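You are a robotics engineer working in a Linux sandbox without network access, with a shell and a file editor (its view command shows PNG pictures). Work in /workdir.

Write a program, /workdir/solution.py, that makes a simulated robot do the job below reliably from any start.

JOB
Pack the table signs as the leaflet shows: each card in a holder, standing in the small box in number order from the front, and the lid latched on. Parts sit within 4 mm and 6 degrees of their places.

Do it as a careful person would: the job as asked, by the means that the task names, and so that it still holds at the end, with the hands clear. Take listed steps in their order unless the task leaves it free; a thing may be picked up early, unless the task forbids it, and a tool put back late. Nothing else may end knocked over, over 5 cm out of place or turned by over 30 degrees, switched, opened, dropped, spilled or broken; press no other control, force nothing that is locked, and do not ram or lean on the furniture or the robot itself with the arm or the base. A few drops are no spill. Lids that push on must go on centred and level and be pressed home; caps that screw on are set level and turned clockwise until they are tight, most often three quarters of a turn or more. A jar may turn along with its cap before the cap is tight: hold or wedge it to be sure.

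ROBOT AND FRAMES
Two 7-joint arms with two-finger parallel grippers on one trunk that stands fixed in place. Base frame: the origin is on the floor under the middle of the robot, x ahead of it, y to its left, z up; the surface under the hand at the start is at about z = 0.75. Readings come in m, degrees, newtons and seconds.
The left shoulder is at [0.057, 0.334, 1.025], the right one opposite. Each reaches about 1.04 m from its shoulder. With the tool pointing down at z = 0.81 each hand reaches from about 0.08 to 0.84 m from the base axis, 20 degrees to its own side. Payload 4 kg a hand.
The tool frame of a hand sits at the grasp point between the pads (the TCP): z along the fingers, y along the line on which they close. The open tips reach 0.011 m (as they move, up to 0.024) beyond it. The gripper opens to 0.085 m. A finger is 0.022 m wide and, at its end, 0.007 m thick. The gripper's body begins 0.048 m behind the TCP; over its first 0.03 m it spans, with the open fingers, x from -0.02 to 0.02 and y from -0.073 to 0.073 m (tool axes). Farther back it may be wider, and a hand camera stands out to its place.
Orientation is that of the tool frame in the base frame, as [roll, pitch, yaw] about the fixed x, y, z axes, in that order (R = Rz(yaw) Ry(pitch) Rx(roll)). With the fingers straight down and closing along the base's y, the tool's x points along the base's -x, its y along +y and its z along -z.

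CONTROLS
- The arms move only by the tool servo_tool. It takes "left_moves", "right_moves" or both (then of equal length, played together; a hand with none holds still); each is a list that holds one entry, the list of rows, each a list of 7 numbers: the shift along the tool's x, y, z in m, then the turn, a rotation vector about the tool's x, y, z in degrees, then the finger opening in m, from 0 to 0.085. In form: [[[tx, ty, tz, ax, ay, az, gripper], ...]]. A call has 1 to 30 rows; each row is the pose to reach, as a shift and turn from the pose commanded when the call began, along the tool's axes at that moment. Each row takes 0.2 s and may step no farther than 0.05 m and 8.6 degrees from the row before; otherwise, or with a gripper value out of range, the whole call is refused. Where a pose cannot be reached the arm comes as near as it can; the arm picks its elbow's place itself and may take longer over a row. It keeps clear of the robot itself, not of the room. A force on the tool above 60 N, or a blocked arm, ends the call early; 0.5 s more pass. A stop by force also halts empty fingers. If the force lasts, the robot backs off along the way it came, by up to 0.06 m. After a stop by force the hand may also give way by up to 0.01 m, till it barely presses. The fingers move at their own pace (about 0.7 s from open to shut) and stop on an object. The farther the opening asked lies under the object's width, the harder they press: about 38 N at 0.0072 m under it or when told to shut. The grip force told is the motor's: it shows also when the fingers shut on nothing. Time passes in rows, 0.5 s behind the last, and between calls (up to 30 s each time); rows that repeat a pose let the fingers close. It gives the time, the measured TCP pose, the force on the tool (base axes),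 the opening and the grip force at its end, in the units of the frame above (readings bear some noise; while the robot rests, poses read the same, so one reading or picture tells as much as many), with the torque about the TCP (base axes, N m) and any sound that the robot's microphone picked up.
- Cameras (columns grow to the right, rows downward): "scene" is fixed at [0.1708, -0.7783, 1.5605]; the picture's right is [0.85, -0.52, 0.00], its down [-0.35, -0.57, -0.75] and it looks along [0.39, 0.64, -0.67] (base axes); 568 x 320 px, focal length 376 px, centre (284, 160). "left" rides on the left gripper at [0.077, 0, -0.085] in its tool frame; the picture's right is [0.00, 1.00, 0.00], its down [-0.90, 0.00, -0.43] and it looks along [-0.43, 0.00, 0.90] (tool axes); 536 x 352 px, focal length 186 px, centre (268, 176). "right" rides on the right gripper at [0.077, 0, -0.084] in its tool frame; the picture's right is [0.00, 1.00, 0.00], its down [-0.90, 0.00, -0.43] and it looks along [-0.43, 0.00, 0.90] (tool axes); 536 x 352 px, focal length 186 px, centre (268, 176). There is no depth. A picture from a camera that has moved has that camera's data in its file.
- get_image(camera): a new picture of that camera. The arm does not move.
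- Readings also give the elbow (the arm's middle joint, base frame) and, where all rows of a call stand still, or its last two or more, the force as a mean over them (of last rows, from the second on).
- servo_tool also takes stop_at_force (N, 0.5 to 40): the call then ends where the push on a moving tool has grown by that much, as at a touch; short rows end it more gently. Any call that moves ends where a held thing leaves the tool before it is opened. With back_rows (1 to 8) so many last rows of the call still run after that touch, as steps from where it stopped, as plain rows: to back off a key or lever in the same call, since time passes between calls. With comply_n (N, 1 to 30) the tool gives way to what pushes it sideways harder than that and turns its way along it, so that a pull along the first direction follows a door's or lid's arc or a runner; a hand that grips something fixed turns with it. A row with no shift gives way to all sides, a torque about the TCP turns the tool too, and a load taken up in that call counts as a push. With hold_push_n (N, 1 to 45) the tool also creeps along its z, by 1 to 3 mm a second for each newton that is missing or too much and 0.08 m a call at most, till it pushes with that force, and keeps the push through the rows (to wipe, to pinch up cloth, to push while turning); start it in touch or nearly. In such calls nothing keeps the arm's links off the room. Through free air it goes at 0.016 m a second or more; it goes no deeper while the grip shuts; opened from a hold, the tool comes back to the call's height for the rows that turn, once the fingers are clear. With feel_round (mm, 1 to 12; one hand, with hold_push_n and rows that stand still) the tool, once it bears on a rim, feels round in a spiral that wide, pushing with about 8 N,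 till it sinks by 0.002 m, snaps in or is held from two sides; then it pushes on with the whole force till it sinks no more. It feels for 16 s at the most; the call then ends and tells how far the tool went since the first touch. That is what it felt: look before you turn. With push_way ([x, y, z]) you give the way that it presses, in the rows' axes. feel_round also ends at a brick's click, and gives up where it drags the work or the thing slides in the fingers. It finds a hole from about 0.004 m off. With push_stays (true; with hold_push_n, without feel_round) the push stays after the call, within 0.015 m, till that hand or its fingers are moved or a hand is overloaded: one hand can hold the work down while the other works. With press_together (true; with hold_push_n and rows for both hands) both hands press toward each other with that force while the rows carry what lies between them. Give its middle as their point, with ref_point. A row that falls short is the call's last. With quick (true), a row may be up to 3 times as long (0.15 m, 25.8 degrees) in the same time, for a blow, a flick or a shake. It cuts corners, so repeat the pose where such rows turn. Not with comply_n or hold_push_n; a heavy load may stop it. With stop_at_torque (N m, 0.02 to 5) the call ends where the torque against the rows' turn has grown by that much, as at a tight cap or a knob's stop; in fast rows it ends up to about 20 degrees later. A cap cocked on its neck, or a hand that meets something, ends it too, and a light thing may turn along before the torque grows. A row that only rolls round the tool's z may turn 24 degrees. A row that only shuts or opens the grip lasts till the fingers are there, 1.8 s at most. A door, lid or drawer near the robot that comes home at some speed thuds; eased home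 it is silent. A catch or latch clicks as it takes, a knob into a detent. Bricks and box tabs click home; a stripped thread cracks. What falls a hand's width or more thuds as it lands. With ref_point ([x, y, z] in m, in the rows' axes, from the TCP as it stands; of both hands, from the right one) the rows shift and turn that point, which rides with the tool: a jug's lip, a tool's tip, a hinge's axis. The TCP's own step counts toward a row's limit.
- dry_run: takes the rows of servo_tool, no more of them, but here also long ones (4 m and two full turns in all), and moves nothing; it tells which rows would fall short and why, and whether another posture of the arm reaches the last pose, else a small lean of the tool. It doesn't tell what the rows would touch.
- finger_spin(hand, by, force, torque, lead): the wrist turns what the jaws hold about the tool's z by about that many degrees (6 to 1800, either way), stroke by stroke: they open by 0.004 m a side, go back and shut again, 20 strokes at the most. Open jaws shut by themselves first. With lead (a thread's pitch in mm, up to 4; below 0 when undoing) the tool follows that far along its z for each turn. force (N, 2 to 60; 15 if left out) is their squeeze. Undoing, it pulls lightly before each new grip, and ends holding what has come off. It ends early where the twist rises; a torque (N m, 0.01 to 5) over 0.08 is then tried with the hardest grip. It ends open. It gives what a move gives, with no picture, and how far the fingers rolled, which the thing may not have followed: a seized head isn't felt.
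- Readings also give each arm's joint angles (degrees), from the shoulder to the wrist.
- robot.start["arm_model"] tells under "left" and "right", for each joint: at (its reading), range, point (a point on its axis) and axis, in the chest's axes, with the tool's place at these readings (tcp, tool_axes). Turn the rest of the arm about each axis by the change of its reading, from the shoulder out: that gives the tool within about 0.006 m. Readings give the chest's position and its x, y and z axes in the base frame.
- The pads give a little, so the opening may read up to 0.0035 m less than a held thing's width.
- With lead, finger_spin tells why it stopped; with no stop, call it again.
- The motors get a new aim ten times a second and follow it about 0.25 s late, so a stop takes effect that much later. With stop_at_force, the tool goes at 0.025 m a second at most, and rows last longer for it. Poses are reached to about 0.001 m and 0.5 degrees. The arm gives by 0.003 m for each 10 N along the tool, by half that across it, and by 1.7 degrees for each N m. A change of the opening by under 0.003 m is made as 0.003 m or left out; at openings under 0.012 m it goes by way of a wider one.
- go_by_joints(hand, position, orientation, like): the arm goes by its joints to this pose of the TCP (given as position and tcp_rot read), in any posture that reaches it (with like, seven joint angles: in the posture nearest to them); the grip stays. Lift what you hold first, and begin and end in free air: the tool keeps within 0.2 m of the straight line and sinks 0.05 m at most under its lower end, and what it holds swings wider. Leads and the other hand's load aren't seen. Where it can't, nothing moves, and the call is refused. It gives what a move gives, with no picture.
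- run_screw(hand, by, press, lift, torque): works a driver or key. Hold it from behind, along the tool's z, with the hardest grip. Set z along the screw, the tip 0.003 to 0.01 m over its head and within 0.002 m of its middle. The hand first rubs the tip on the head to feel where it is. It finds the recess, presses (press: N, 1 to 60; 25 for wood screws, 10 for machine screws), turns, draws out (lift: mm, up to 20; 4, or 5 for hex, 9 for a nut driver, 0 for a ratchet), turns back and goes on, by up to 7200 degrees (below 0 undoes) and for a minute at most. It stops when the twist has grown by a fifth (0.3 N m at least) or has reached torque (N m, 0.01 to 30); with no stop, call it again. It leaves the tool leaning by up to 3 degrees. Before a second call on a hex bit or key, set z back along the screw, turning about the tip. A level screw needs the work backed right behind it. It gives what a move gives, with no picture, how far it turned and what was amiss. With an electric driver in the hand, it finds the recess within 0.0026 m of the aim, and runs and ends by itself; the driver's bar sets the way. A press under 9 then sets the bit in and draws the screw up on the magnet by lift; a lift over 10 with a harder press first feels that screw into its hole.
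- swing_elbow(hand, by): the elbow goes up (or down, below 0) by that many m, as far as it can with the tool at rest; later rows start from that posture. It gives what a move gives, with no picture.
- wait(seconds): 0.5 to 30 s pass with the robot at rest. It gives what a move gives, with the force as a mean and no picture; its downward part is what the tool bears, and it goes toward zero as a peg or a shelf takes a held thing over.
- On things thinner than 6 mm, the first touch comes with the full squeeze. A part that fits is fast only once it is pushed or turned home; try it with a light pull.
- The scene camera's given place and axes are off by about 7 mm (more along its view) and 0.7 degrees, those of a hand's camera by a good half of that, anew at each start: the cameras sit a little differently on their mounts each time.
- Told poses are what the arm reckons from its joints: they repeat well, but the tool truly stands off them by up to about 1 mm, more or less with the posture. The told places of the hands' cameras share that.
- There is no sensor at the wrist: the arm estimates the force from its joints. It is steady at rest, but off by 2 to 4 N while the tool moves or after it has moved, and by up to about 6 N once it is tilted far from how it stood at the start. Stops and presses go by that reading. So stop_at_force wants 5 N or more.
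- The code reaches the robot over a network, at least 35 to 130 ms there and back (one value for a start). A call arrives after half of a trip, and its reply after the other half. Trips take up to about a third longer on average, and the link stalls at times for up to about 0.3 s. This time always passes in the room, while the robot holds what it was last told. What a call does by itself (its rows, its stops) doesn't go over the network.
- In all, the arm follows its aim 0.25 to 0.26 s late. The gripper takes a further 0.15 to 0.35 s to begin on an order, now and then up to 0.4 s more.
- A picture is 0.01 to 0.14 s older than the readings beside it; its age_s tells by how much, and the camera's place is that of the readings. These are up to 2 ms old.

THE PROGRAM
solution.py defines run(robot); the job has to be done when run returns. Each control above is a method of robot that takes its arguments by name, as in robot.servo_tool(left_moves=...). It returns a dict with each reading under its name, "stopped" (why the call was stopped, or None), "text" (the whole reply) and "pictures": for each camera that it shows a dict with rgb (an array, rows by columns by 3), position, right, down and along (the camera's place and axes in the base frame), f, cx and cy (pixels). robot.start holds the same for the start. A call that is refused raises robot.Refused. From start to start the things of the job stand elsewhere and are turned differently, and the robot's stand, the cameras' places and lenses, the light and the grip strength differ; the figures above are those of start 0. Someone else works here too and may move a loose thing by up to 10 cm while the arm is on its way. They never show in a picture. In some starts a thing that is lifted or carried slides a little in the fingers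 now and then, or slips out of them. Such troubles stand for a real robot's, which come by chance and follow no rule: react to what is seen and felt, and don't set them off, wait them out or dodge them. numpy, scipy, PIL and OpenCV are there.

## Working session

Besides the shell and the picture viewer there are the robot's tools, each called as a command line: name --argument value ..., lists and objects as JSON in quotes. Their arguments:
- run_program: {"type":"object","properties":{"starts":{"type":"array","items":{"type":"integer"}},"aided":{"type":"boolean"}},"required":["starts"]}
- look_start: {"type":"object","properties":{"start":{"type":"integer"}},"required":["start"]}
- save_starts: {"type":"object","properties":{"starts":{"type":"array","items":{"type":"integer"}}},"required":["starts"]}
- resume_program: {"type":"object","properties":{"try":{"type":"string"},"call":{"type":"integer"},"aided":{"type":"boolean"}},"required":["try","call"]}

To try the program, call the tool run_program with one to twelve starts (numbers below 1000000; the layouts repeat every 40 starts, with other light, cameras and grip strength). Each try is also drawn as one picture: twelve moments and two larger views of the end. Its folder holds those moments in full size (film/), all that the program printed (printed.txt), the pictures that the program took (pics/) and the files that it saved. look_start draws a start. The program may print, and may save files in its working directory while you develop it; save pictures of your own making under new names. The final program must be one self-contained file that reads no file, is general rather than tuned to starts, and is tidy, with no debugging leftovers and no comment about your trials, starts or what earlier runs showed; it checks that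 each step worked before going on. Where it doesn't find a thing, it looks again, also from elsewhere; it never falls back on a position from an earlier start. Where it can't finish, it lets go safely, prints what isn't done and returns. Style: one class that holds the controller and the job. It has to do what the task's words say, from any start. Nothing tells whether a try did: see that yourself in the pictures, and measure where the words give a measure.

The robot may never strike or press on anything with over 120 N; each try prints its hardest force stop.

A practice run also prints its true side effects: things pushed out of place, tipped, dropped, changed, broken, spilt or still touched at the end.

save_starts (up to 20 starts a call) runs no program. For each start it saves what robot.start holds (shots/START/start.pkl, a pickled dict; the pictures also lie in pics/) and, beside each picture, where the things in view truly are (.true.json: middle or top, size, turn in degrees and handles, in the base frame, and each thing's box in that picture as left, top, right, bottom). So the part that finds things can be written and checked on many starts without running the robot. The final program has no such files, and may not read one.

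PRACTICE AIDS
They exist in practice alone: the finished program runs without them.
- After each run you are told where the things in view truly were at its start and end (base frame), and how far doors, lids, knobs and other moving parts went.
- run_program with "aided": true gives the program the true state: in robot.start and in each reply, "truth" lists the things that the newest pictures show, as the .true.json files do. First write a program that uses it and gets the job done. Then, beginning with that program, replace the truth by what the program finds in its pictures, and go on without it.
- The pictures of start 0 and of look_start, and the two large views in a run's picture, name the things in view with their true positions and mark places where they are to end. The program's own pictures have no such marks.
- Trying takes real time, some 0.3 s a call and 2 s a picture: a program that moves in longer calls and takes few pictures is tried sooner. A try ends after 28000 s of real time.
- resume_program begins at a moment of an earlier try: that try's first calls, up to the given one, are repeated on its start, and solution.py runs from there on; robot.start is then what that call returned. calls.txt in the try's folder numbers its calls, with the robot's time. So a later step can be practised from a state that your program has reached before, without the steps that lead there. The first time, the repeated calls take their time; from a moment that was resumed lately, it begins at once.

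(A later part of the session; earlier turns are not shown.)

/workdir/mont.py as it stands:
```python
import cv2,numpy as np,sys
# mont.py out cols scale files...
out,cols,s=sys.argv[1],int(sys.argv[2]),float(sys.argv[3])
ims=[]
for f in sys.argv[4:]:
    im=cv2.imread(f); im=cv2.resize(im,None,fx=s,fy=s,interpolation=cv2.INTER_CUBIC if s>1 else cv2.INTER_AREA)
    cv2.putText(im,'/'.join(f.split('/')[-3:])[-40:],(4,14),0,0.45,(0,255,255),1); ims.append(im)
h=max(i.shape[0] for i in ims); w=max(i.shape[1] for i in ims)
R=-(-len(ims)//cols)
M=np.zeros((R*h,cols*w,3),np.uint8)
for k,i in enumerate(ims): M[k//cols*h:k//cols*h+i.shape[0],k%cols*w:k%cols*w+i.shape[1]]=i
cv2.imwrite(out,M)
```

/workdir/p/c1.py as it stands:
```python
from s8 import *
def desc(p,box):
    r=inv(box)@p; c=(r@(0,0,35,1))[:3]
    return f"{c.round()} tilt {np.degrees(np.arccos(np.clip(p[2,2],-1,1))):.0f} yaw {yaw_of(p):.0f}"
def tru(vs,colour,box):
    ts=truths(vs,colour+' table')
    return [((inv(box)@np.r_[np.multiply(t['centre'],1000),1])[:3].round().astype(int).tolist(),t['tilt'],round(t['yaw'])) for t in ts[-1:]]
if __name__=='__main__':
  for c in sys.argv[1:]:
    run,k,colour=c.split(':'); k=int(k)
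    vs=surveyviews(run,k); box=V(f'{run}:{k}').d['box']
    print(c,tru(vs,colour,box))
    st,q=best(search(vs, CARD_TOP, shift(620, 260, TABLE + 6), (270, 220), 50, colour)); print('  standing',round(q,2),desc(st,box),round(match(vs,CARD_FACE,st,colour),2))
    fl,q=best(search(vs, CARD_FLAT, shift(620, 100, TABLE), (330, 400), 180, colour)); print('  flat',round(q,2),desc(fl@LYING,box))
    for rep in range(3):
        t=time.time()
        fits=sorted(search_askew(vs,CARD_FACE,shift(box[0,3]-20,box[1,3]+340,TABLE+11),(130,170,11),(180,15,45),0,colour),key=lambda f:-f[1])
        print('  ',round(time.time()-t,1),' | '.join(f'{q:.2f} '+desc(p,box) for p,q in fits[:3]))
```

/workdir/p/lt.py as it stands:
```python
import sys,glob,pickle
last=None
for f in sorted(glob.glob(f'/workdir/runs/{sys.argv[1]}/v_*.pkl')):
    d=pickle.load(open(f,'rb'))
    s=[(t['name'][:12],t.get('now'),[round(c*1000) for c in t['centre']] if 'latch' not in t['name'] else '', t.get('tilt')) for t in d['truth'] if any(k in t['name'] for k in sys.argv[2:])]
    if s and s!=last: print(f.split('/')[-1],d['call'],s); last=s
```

View /workdir/v/a.png

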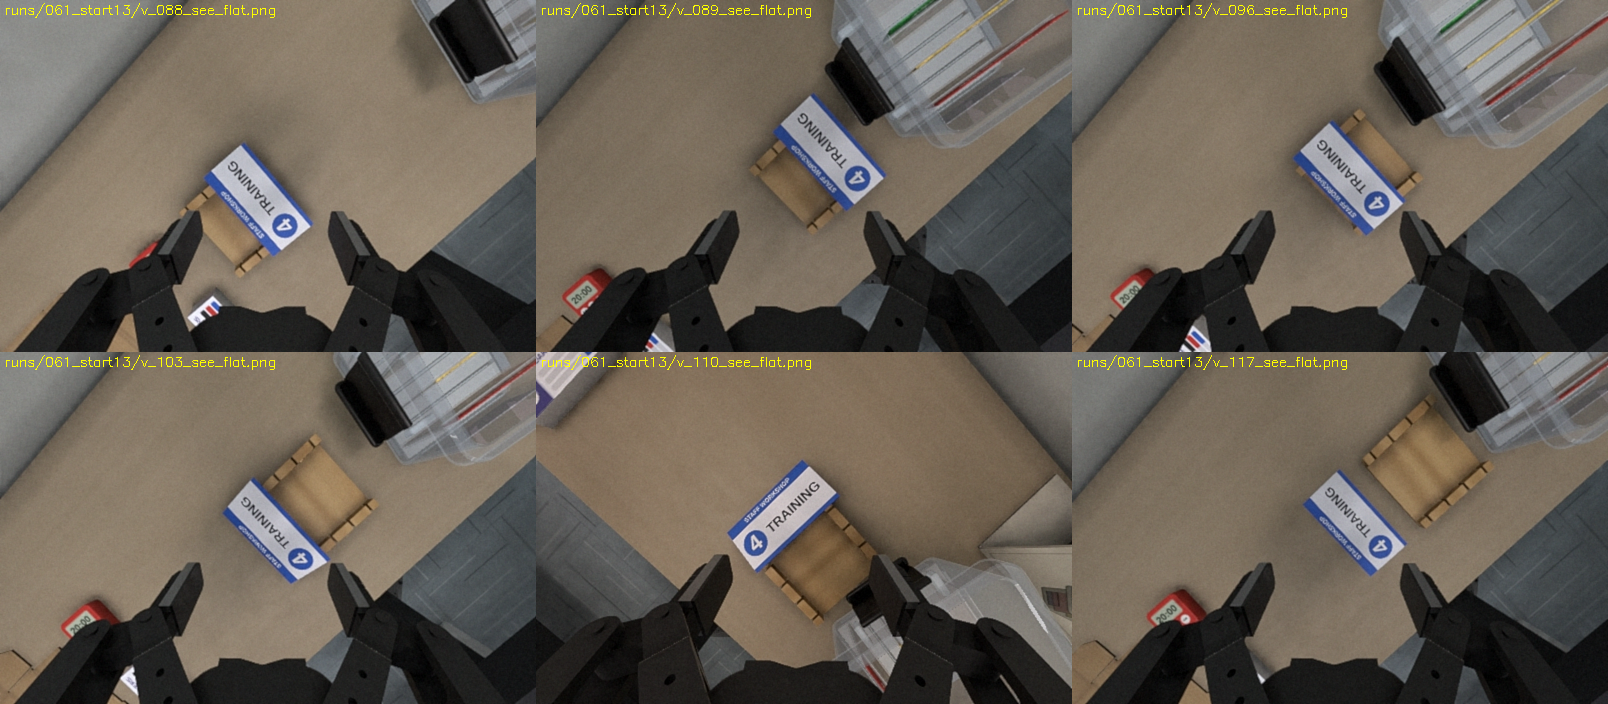

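```bash
cd /workdir; for s in 8 16 17 18; do echo $s; python p/lt.py 061_start$s rack | cut -c1-100; done; grep -n "shut left" runs/061_start16/log.txt | head -8 | tr '\n' ' '; cd p; python c2.py 061_start16:45:red 061_start16:52:red 061_start16:59:red; cd ..;  python mont.py v/a.png 3 1.0 runs/061_start16/v_046*.png runs/061_start16/v_060*.png runs/061_start17/v_069*.png; grep -n "call 25[0-9]" runs/061_start17/log.txt | cut -c1-120
```

```text
8
v_001_survey.pkl 4 [('card rack', None, [582, 198, 760], 0)]
v_079_measure_card.pkl 255 [('card rack', None, [581, 202, 760], 0)]
v_108_take_card.pkl 399 [('card rack', None, [582, 200, 760], 0)]
v_124_survey.pkl 447 [('card rack', None, [581, 202, 760], 0)]
v_139_measure_card.pkl 496 [('card rack', None, [580, 210, 760], 0)]
v_146_see_flat.pkl 518 [('card rack', None, [565, 184, 760], 0)]
v_148_see_flat.pkl 536 [('card rack', None, [559, 193, 760], 0)]
v_149_see_flat.pkl 545 [('card rack', None, [556, 199, 760], 0)]
16
v_004_survey.pkl 10 [('card rack', None, [691, 157, 760], 0)]
v_042_survey.pkl 151 [('card rack', None, [692, 161, 760], 0)]
v_056_survey.pkl 195 [('card rack', None, [690, 157, 760], 0)]
v_063_survey.pkl 217 [('card rack', None, [688, 150, 760], 0)]
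v_068_measure_card.pkl 236 [('card rack', None, [691, 155, 760], 0)]
v_076_measure_card.pkl 263 [('card rack', None, [692, 157, 760], 0)]
v_084_measure_card.pkl 304 [('card rack', None, [693, 158, 760], 0)]
v_101_measure_card.pkl 376 [('card rack', None, [694, 164, 760], 0)]
v_117_measure_card.pkl 437 [('card rack', None, [696, 170, 760], 0)]
17
v_004_survey.pkl 10 [('card rack', None, [683, 259, 760], 0)]
v_029_measure_card.pkl 109 [('card rack', None, [684, 264, 760], 0)]
v_044_measure_card.pkl 157 [('card rack', None, [683, 258, 760], 0)]
v_062_measure_card.pkl 237 [('card rack', None, [681, 251, 760], 0)]
v_069_see_flat.pkl 260 [('card rack', None, [677, 196, 760], 0)]
v_076_see_flat.pkl 286 [('card rack', None, [668, 145, 760], 0)]
v_096_take_card.pkl 390 [('card rack', None, [669, 152, 760], 0)]
v_105_measure_card.pkl 415 [('card rack', None, [669, 151, 760], 0)]
18
v_001_survey.pkl 4 [('card rack', None, [751, 303, 760], 0)]
v_039_measure_card.pkl 141 [('card rack', None, [751, 306, 760], 0)]
v_107_see_flat.pkl 435 [('card rack', None, [742, 263, 760], 0)]
84:    shut left 1.8 call 144 91:    shut left 4.9 call 164 97:    shut left 4.9 call 186 103:    shut left 11.9 call 208 109:    shut left 2.1 call 230 115:    shut left 1.8 call 258 129:    shut left 1.8 call 298 149:    shut left 1.8 call 370 061_start16:45:red [([9, 466, 47], 32, -21)] 0.45 [  8. 465.  48.] tilt 35 yaw -21 {'yellow': '[-16. 394.  41.] tilt 0 yaw -22', 'blue': '[ -6. 420.  41.] tilt 0 yaw -21'}
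   0 [48, 25, -45] left [658.  229.9 826.  -36.2 -22.  -13.2] strain 22 room 37.5 43.2
   8 [48, 0, -55] left [658.5 231.1 827.9 -35.2  -0.3 -21.3] strain 21 room 38.9 44.7
   10 [56, 20, -50] left [656.9 235.8 833.2 -35.9 -17.7 -14.9] strain 21 room 42.4 48.2
   15 [56, 0, -55] left [660.2 235.4 834.4 -35.2  -0.3 -21.3] strain 21 room 43.6 49.3
   25 [63, 0, -55] left [661.6 239.2 840.1 -35.2  -0.3 -21.3] strain 21 room 47.9 53.3
   20 [30, 40, -60] left [634.7 225.8 808.5 -37.9 -34.8  -8.1] strain 26 room 26.2 27.7
   20 [18, 50, -60] left [628.8 218.8 796.2 -39.6 -43.2  -4.4] strain 30 room 14.3 14.7
   20 [18, 65, -58] left [626.5 216.4 791.9 -43.  -55.4   1.6] strain 36 room 12.6 12.9
   best left [658.  229.9 826.  -36.2 -22.  -13.2]
061_start16:52:red [([7, 464, 48], 28, -21)] 0.41 [  8. 462.  50.] tilt 33 yaw -22 {'yellow': '[-18. 393.  41.] tilt 0 yaw -22', 'blue': '[ -7. 420.  41.] tilt 0 yaw -21'}
   0 [48, 25, -45] left [657.4 227.1 827.5 -34.4 -23.2 -14.2] strain 22 room 35.3 41.1
   8 [48, 0, -55] left [658.  228.2 829.4 -33.3  -1.1 -21.9] strain 20 room 36.7 42.5
   10 [56, 20, -50] left [656.2 232.8 834.8 -34.  -18.8 -15.8] strain 21 room 40.1 45.9
   15 [56, 0, -55] left [659.4 232.4 836.1 -33.3  -1.1 -21.9] strain 20 room 41.1 46.9
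   25 [63, 0, -55] left [660.8 236.  841.9 -33.3  -1.1 -21.9] strain 20 room 45.3 50.8
   20 [30, 40, -60] left [634.5 223.5 809.3 -36.1 -36.2  -9.4] strain 26 room 24.6 27.1
   20 [18, 50, -60] left [629.  216.9 796.7 -37.7 -44.7  -5.9] strain 30 room 13.9 14.0
   20 [18, 65, -58] left [626.7 214.6 792.3 -41.1 -57.1  -0.1] strain 36 room 12.1 12.3
   best left [657.4 227.1 827.5 -34.4 -23.2 -14.2]
061_start16:59:red [([6, 459, 48], 28, -22)] 0.48 [  6. 459.  47.] tilt 32 yaw -22 {'yellow': '[-20. 384.  41.] tilt 0 yaw -22', 'blue': '[-12. 409.  41.] tilt 0 yaw -22'}
   0 [48, 25, -45] left [656.3 223.5 826.4 -32.6 -23.  -15.4] strain 21 room 42.3 48.2
   8 [48, 0, -55] left [656.9 224.6 828.4 -31.6  -0.7 -22.6] strain 19 room 43.6 49.6
   10 [56, 20, -50] left [655.1 229.  833.9 -32.2 -18.6 -16.9] strain 19 room 46.8 52.8
   15 [56, 0, -55] left [658.4 228.5 835.2 -31.6  -0.7 -22.6] strain 19 room 47.8 53.7
   25 [63, 0, -55] left [659.7 231.9 841.1 -31.6  -0.7 -22.6] strain 19 room 51.7 57.4
   20 [30, 40, -60] left [633.5 220.8 808.  -34.2 -36.3 -10.8] strain 25 room 29.6 31.3
   20 [18, 50, -60] left [627.9 214.7 795.2 -35.7 -45.   -7.5] strain 29 room 16.6 19.2
   20 [18, 65, -58] left [625.6 212.6 790.7 -38.9 -57.7  -2.1] strain 35 room 14.9 17.7
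   best left [656.3 223.5 826.4 -32.6 -23.  -15.4]
105:    call 253 t 474.2 rub [] stopped in row 12 (left hand): the force on the tool changed by as muc
```

View /workdir/v/a.png

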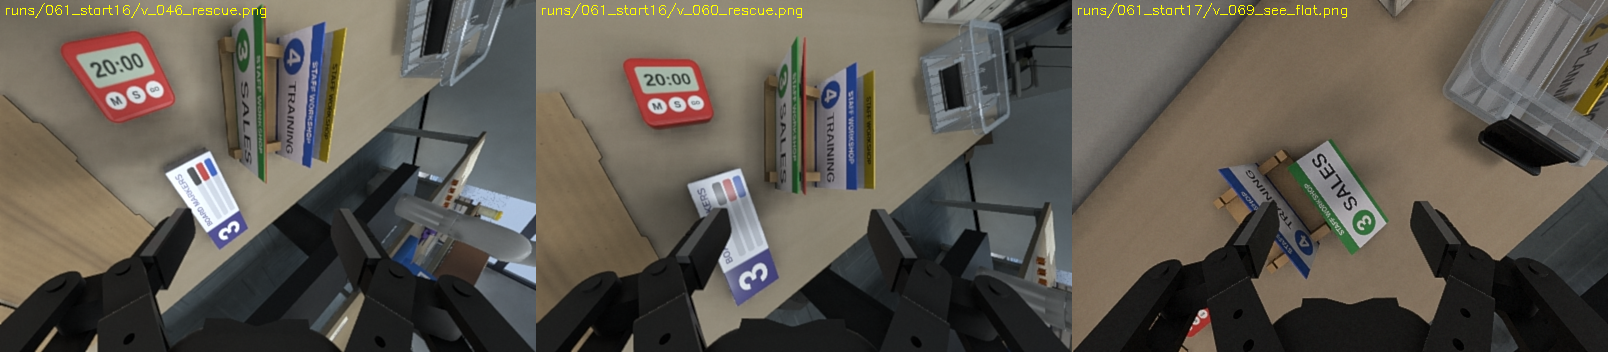

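```bash
cd /workdir && wc -l src/main.py && sed -n 1,330p src/main.py
```

```text
1245 src/main.py
"""Packs the four table signs into the small box in number order and latches the lid on.

Lengths are in millimetres, angles in degrees, and poses are 4 x 4 matrices in the base frame. A thing's frame lies
in the middle of its foot, z up. Things are found by fitting models of their edges to the hand cameras' pictures.
"""
from contextlib import suppress
from itertools import cycle, product, takewhile
from types import SimpleNamespace

import cv2
import numpy as np
from numpy.linalg import inv, norm
from scipy.spatial import ConvexHull
from scipy.spatial.transform import Rotation

SIDE = {"left": 1, "right": -1}
OTHER = {"left": "right", "right": "left"}
TABLE = 750.0
CLEAR = 925.0  # a hand travels with its TCP at least this high
OPEN = 85.0
TIP = 24.0  # how far the shut fingers reach beyond the TCP
REACH = (303.0, 722.0)  # from the shoulder to the wrist
FOCAL, CENTRE = 186.2, (267.5, 175.5)
ATTEMPTS = 8

BAYS = {"red": -61.5, "yellow": -20.5, "green": 20.5, "blue": 61.5}  # cards 1 to 4, from the front of the box
CARD_GRIPS = (  # for a fallen card: cost, then height, lean and place along it of the fingertips
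    (0, 48, 25, -45), (8, 48, 0, -55), (10, 56, 20, -50), (15, 56, 0, -55), (25, 63, 0, -55), (20, 30, 40, -60),
    (20, 18, 50, -60), (20, 18, 65, -58))
VIEWPOINTS = (  # place, heading and lean of the left hand; the right one mirrors them
    ((505, 350, 1060, 0, 22), (505, 130, 1060, 0, 35)), ((570, 330, 1050, -20, 30), (540, 130, 1020, -15, 25)),
    ((500, 400, 1045, -60, 35), (520, 170, 1020, -40, 35)))


# Geometry


def shift(x=0.0, y=0.0, z=0.0):
    pose = np.eye(4)
    pose[:3, 3] = x, y, z
    return pose


def turn(axes, degrees):
    pose = np.eye(4)
    pose[:3, :3] = Rotation.from_euler(axes, degrees, degrees=True).as_matrix()
    return pose


def nudges(steps):
    """Poses for rows of a shift and a rotation vector."""
    steps = np.array(steps, float)
    poses = np.tile(np.eye(4), (len(steps), 1, 1))
    poses[:, :3, 3] = steps[:, :3]
    poses[:, :3, :3] = Rotation.from_rotvec(steps[:, 3:], degrees=True).as_matrix()
    return poses


def offset(pose, reference):
    """The shift and rotation vector that lead from reference to pose."""
    step = inv(reference) @ pose
    return np.r_[step[:3, 3], Rotation.from_matrix(step[:3, :3]).as_rotvec(degrees=True)]


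def apart(pose, other):
    return norm((pose - other)[:3, 3])


def yaw_of(pose):
    return np.degrees(np.arctan2(pose[1, 0], pose[0, 0]))


def level(pose, z):
    return shift(*pose[:2, 3], z) @ turn("z", yaw_of(pose))


def facing(pose, heading):
    """Of the two frames that fit a thing with two like ends, the one whose x is nearer to heading."""
    return pose if np.cos(np.radians(yaw_of(pose) - heading)) >= 0 else pose @ turn("z", 180)


def tool(heading=0.0, lean=0.0):
    """The tool pointing down with its camera toward heading, the fingers leaning that way."""
    return turn("ZY", (heading, -lean)) @ turn("x", 180)


def pinch(height, lean, along=0.0):
    """The tool, in a thing's frame, with the shut fingertips at this height on the thing's xz plane."""
    return shift(along, 0, height) @ tool(0, lean) @ shift(z=-TIP)


def attitude(pose):
    """A tool pose as place, tilt and heading: blending these never winds the wrist the wrong way round."""
    rotation = Rotation.from_matrix(pose[:3, :3] * (1, -1, -1))
    heading = 2 * np.degrees(np.arctan2(*rotation.as_quat(canonical=True)[2:]))
    tilt = (Rotation.from_euler("z", -heading, degrees=True) * rotation).as_rotvec(degrees=True)
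    return np.r_[pose[:3, 3], tilt[:2], heading]


def from_attitude(values):
    return shift(*values[:3]) @ turn("z", values[5]) @ nudges([(0, 0, 0, *values[3:5], 0)])[0] @ tool()


def stretch(hand, pose):
    """The way from the shoulder to the wrist."""
    return (pose @ (0, 0, -309.5, 1))[:3] - (60, 330 * SIDE[hand], 1025)


def reaches(hand, *poses):
    return all(REACH[0] <= norm(stretch(hand, pose)) <= REACH[1] for pose in poses)


def strain(hand, pose):
    """How awkward a pose of the tool is for the arm."""
    *_, sideways, forward, heading = attitude(pose)
    outward = 110 if np.hypot(sideways, forward) < 45 else 20
    if not (reaches(hand, pose) and -150 < SIDE[hand] * heading < outward and pose[0, 2] > -0.6):
        return np.inf
    return 0.5 * np.hypot(sideways, forward + 10) + 0.1 * abs(heading + 45 * SIDE[hand])


def within_reach(hand, pose):
    """The nearest pose at the same height that the hand reaches."""
    x, y, z = stretch(hand, pose)
    scale = np.sqrt(np.clip(x * x + y * y + z * z, REACH[0] ** 2, REACH[1] ** 2) - z * z) / np.hypot(x, y) - 1
    return shift(x * scale, y * scale) @ pose


def gripper_balls(opening):
    """Balls (middle, radius) that cover the gripper, its camera and the wrist."""
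    half = opening / 2
    finger = [(x, half + y, z, radius) for x in (-5, 5) for y, z, radius in ((4, 19, 6), (7, 8, 8), (10, -6, 10))]
    balls = np.array(finger + [(0, 20 + half, -27, 16), (0, 36 + 0.7 * half, -45, 18), (0, 50 + 0.4 * half, -62, 18),
                               (-42, 0, -95, 23), (85, 0, -100, 24), (58, 30, -152, 26), (0, 0, -120, 42),
                               (0, 0, -180, 42), (0, 0, -240, 45), (0, 0, -310, 55)])
    return np.r_[balls, balls * (1, -1, 1, 1)]


def clearance(balls, blocks, *poses):
    """The least room between blocks (frame, half sizes) and balls that ride through these poses."""
    frames, sizes = map(np.array, zip(*blocks))
    relative = inv(frames) @ np.array(poses)[:, None]
    beyond = np.abs(relative[..., :3, :3] @ balls[:, :3].T + relative[..., :3, 3:]) - sizes[..., None]
    return (norm(np.maximum(beyond, 0), axis=-2) + np.minimum(beyond.max(-2), 0) - balls[:, 3]).min()


HOLDER_BALLS = np.array([(x, 0, z, radius) for x in range(-60, 61, 15) for z, radius in ((5, 20), (50, 14))])


# Vision


def edges(*lines, mirror="", spacing=15.0):
    """A model: probes (point, direction, normal) along lines given as start, end and the way to the lighter side."""
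    probes = []
    for line in lines:
        start, end, light = np.reshape(line, (3, 3)).astype(float)
        count = 3 + int(norm(end - start) / spacing)
        probes += [(start + (end - start) * (k + 0.5) / count, end - start, light) for k in range(count)]
    probes = np.array(probes)
    for axis in mirror:
        probes = np.r_[probes, probes * [-1 if name == axis else 1 for name in "xyz"]]
    normals = np.cross(probes[:, 1], probes[:, 2])
    probes[:, 2] = normals / norm(normals, axis=1, keepdims=True)
    return np.dstack([probes, np.tile((1, 0, 0), (len(probes), 1))]).astype(np.float32)


def placed(model, pose):
    return model @ pose.T.astype(np.float32)


FINGERS = edges(
    (9.8, -46.5, 8.7, 9.6, -43.3, 9.0, 1, 0, 0), (6.6, -42.7, 10.8, -5.3, -42.7, 10.9, 0, 1, 0),
    (-10.9, -42.6, -0.1, -11.0, -42.7, -22.9, 0, 1, 0), (6.7, -56.0, -22.7, 6.7, -55.9, -1.5, 1, -1, 0),
    (6.8, -66.2, -33.0, 6.7, -61.0, -31.1, 1, 0, 1), (12.0, -71.3, -59.5, 11.6, -74.2, -39.0, 1, -1, 0),
    (-12.0, -61.9, -41.7, -11.9, -60.7, -50.7, -1, 1, 0), (17.0, -33.9, -62.2, 16.8, -40.3, -54.7, 0, -1, -1),
    (16.4, -31.8, -46.4, 16.6, -21.7, -58.2, 0, 1, 1), (9.7, -14.1, -48.3, 9.7, -7.5, -48.4, 0, 0, 1),
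    (9.7, -5.8, -49.0, 9.7, -1.7, -50.1, 0, 0, 1), mirror="y", spacing=4)
BOX = edges(
    (104.5, 0, 93, 104.5, 78, 93, -1, 0, 0), (48, 98.3, 93, 84, 98.3, 93, 0, -1, 0),
    (102.5, 87, 93, 93.5, 96.3, 93, -1, -1, 0), (91, 0, 93, 91, 74, 93, 1, 0, 0), (0, 85, 93, 80, 85, 93, 0, 1, 0),
    (41, 90, 79, 41, 108, 79, 1, 0, 0), (48, 90, 79, 48, 108, 79, -1, 0, 0),
    (0, 79.5, 14, 63, 79.5, 14, 0, -1, 0), mirror="xy")
RIBS = edges(*((x, 0, z, x, 70, z, 1, 0, 0) for x, z in ((0, 14), (41, 14), (82, 14), (82, 4))), mirror="xy", spacing=9)
HANDLE = edges(
    (0, 7.8, 32, 36, 7.8, 32, 0, 1, 0), (41, 0, 35.5, 41, 4, 35.5, 1, 0, 0), (41, 0, 9.5, 41, 4, 9.5, 1, 0, 0),
    mirror="xy")
LID = np.r_[HANDLE, edges(
    (102.3, 42, 14, 102.3, 86, 14, -1, 0, 0), (0, 109.3, 12.5, 80, 109.3, 12.5, 0, -1, 0),
    (99.5, 97, 13, 90, 106.5, 13, -1, -1, 0), mirror="xy")]
SEAT = shift(z=81) @ turn("z", 90)  # the lid in the box's frame
SHUT_BOX = placed(LID, SEAT)
HOLDER_OUTLINE = edges(
    (0, 18.3, 4, 73, 18.3, 4, 0, -1, 0), (74, 0, 4.5, 74, 17, 4.5, -1, 0, 0), (0, 4.5, 62, 73, 4.5, 62, 0, -1, 0),
    (74.3, 0, 10, 74.3, 0, 58, -1, 0, 0), (74.5, 0, 62, 74.5, 3.5, 62, -1, 0, 0), mirror="xy")
HOLDER = np.r_[HOLDER_OUTLINE, edges((0, 2.5, 62, 73, 2.5, 62, 0, 1, 0), mirror="xy")]
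HOLDER_SIDE = edges(
    (0, 0, 63.5, 73, 0, 63.5, 0, 0, -1), (74.8, 3, 8, 74.8, 3, 60, -1, 0, 0), (0, 18, -0.8, 73, 18, -0.8, 0, 0, 1),
    (0, 18, 5.2, 73, 18, 5.2, 0, 0, -1), (74.5, 4, 2.5, 74.5, 17, 2.5, -1, 0, 0), mirror="x")
TOPPLED = shift(0, 30, 18.6) @ turn("x", 104)  # a holder on its side, in a level frame
TIPPED = shift(y=-18) @ turn("x", 30) @ shift(y=18)  # a holder on the edge of its foot, from where it rights itself
CARD_HEADER = edges(
    (0, 0, 70.3, 69, 0, 70.3, 0, 0, -1), (0, 0, 56, 69, 0, 56, 0, 0, 1), (70, 0, 57, 70, 0, 69, -1, 0, 0), mirror="x")
CARD_TOP = np.r_[CARD_HEADER, edges(
    (0, 1.1, 70, 69, 1.1, 70, 0, -1, 0), (70, 0, 70, 70, 0.5, 70, -1, 0, 0), mirror="xy")]
CARD_FACE = np.r_[CARD_HEADER, edges(
    (0, 0, 4.7, 69, 0, 4.7, 0, 0, -1), (0, 0, -0.2, 69, 0, -0.2, 0, 0, 1), (70, 0, 1, 70, 0, 4, -1, 0, 0), mirror="x")]
LYING = shift(35, 0, 1) @ turn("z", -90) @ turn("x", 90)  # a card in a level frame whose x runs from header to foot
CARD_FLAT = placed(CARD_FACE, LYING)
EDGE = edges((0, 0, 0, 0, 300, 0, 1, 0, 0), mirror="y", spacing=8)
LATCH_CORNERS = np.array([(38.5, -3, -1.5), (38.5, 2.5, -1.5), (37.5, -13, 29), (39, -1.5, 31), (21, 13, 23)])

random = np.random.default_rng(0)


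def outline(camera, corners, shape, zoom=1):
    """The picture's mask of the convex body whose corners are given for positive x and mirrored."""
    seen = (np.r_[corners, np.multiply(corners, (-1, 1, 1))] - camera[:3, 3]) @ camera[:3, :3]
    pixels = (CENTRE + FOCAL * seen[:, :2] / seen[:, 2:] + 0.5) * zoom - 0.5
    return cv2.fillConvexPoly(np.zeros(shape, np.uint8), cv2.convexHull(np.rint(pixels).astype(np.int32)), 1)


def finger_mask(mount, gap, shape):
    """1 where the camera sees past the fingers."""
    half = gap / 2
    tip = TIP - 13 * (half / 42.5) ** 2.7
    knuckle = [(11, half, tip - 38), (8, half + 23, tip - 42)]
    parts = ([(11, half, tip), (11, half + 8, tip), (8, half + 15, tip - 14)] + knuckle,
             [(12, 62 + 0.3 * half, tip - 80.5 + 0.6 * half), (17, 8 + 0.35 * half, -56)] + knuckle,
             [(11, 0, -47), (11, 40, -47), (22, 40, -70), (22, 0, -70)])
    hidden = sum(outline(mount, np.multiply(part, (1, side, 1)), shape) for part in parts for side in (1, -1))
    return cv2.erode(np.float32(hidden == 0), np.ones((7, 7), np.uint8), borderValue=0)


def view_of(rgb, camera, clear):
    return SimpleNamespace(rgb=rgb.astype(np.float32), camera=camera, clear=clear, slopes={})


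def shade(view, kind):
    """The picture as one channel in which pale plastic, anything bright or one card's colour is light."""
    light = np.log(view.rgb + 15)
    if kind == "pale":
        return light[..., 2]
    if kind == "bright":
        return light.max(2)
    lit = light[light[..., 1] > np.median(light[..., 1])]
    r, g, b = (light - np.median(lit - lit[:, 1:2], axis=0)).transpose(2, 0, 1)
    excess = {"red": r - np.maximum(g, b), "yellow": np.minimum(r, g) - b,
              "green": 2 * (g - np.maximum(r, b)), "blue": 1.5 * (b - np.maximum(r, g))}[kind]
    return 0.25 * np.maximum(excess, 0)


def without(view, model, poses):
    """The view with the edges of things that are known already masked out."""
    clear = view.clear.copy()
    for pose in poses:
        point, along, _ = placed(model, inv(view.camera) @ pose)[..., :3].transpose(1, 0, 2)
        ends = point[:, None] + (along / norm(along, axis=1, keepdims=True))[:, None] * ((-6,), (6,))
        pixels = CENTRE + FOCAL * ends[..., :2] / np.maximum(ends[..., 2:], 1)
        cv2.polylines(clear, np.rint(pixels).astype(np.int32), False, 0, 3)
    return view_of(view.rgb, view.camera, clear)


def slopes(view, kind, blur):
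    """The gradient over its local strength, and as a third channel where it counts."""
    if (kind, blur) not in view.slopes:
        gy, gx = np.gradient(cv2.GaussianBlur(shade(view, kind), (0, 0), blur))
        strength = 1.5 * np.sqrt(cv2.GaussianBlur(gx * gx + gy * gy, (0, 0), 2 * blur + 1) + (0.012 / blur) ** 2)
        view.slopes[kind, blur] = np.dstack([gx / strength, gy / strength, np.ones_like(gx)]) * view.clear[..., None]
    return view.slopes[kind, blur]


def responses(view, model, poses, kind, blur):
    """For each pose and probe: how well the picture shows that edge, and how far it could."""
    relative = (inv(view.camera) @ poses)[:, :3].astype(np.float32).transpose(1, 0, 2)
    point, along, normal = (relative @ model[:, k].T for k in range(3))
    depth = np.maximum(point[2], 1)
    side = np.clip(10 * (point * normal).sum(0) / norm(point, axis=0), -1, 1)
    across = point[1] * along[2] - point[2] * along[1], point[2] * along[0] - point[0] * along[2]
    slope = cv2.remap(slopes(view, kind, blur), FOCAL * point[0] / depth + CENTRE[0],
                      FOCAL * point[1] / depth + CENTRE[1], cv2.INTER_LINEAR)
    found = (slope[..., 0] * across[0] + slope[..., 1] * across[1]) * side / (np.hypot(*across) + 1e-6)
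    return found, slope[..., 2] * np.abs(side)


def score(views, model, poses, kind, blur):
    parts = np.array_split(poses, len(poses) // 1000 + 1)
    return np.concatenate([sum(responses(view, model, part, kind, blur)[0].mean(1) for view in views)
                           for part in parts])


def match(views, model, pose, kind="pale"):
    """The quality of a fit, from 0 to about 1."""
    found, visible = np.sum([responses(view, model, pose[None], kind, 0.8) for view in views], axis=(0, 2, 3))
    return found / max(visible, 0.2 * len(model))


def first(entry):
    return entry[0]


def best(fits):
    return max(fits, key=lambda fit: fit[1])


def refine(views, model, pose, spread, kind="pale", samples=1500, rounds=12, prior=0.002):
    """The best fit within plus or minus spread (shifts and turns) of pose, and its quality."""
    steps = random.uniform(-1, 1, (samples, 6))
    steps[0] = 0
    for k in range(rounds):
        marks = score(views, model, pose @ nudges(steps * spread), kind, 1.6 if k < 2 else 0.8)
        kept = steps[np.argsort(prior * (steps ** 2).sum(1) - marks)[:max(40 - 3 * k, 20)]]
        a, b, c = kept[random.integers(len(kept), size=(3, 250))]
        bred = a + (b - c) * random.random((250, 1)) + random.normal(size=a.shape) * 0.15 * 0.7 ** k
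        steps = np.r_[kept, np.clip(bred, -1, 1)]
    pose = pose @ nudges(steps[:1] * spread)[0]
    return pose, match(views, model, pose, kind)


def sift(views, model, middle, steps, kind, count):
    """Of very many steps from middle, the few distinct poses that fit best."""
    mixed = random.permutation(model)
    for probes, keep in ((20, 25000), (60, 3000), (len(model), 3000)):
        parts = np.array_split(steps, len(steps) // 20000 + 1)
        marks = np.concatenate([score(views, mixed[:probes], middle @ nudges(part), kind, 1.6) for part in parts])
        steps = steps[np.argsort(-marks)[:keep]]
    poses = []
    while len(steps) and len(poses) < count:
        poses.append(middle @ nudges(steps[:1])[0])
        steps = steps[norm((steps - steps[0])[:, :3], axis=1) > 20]
```

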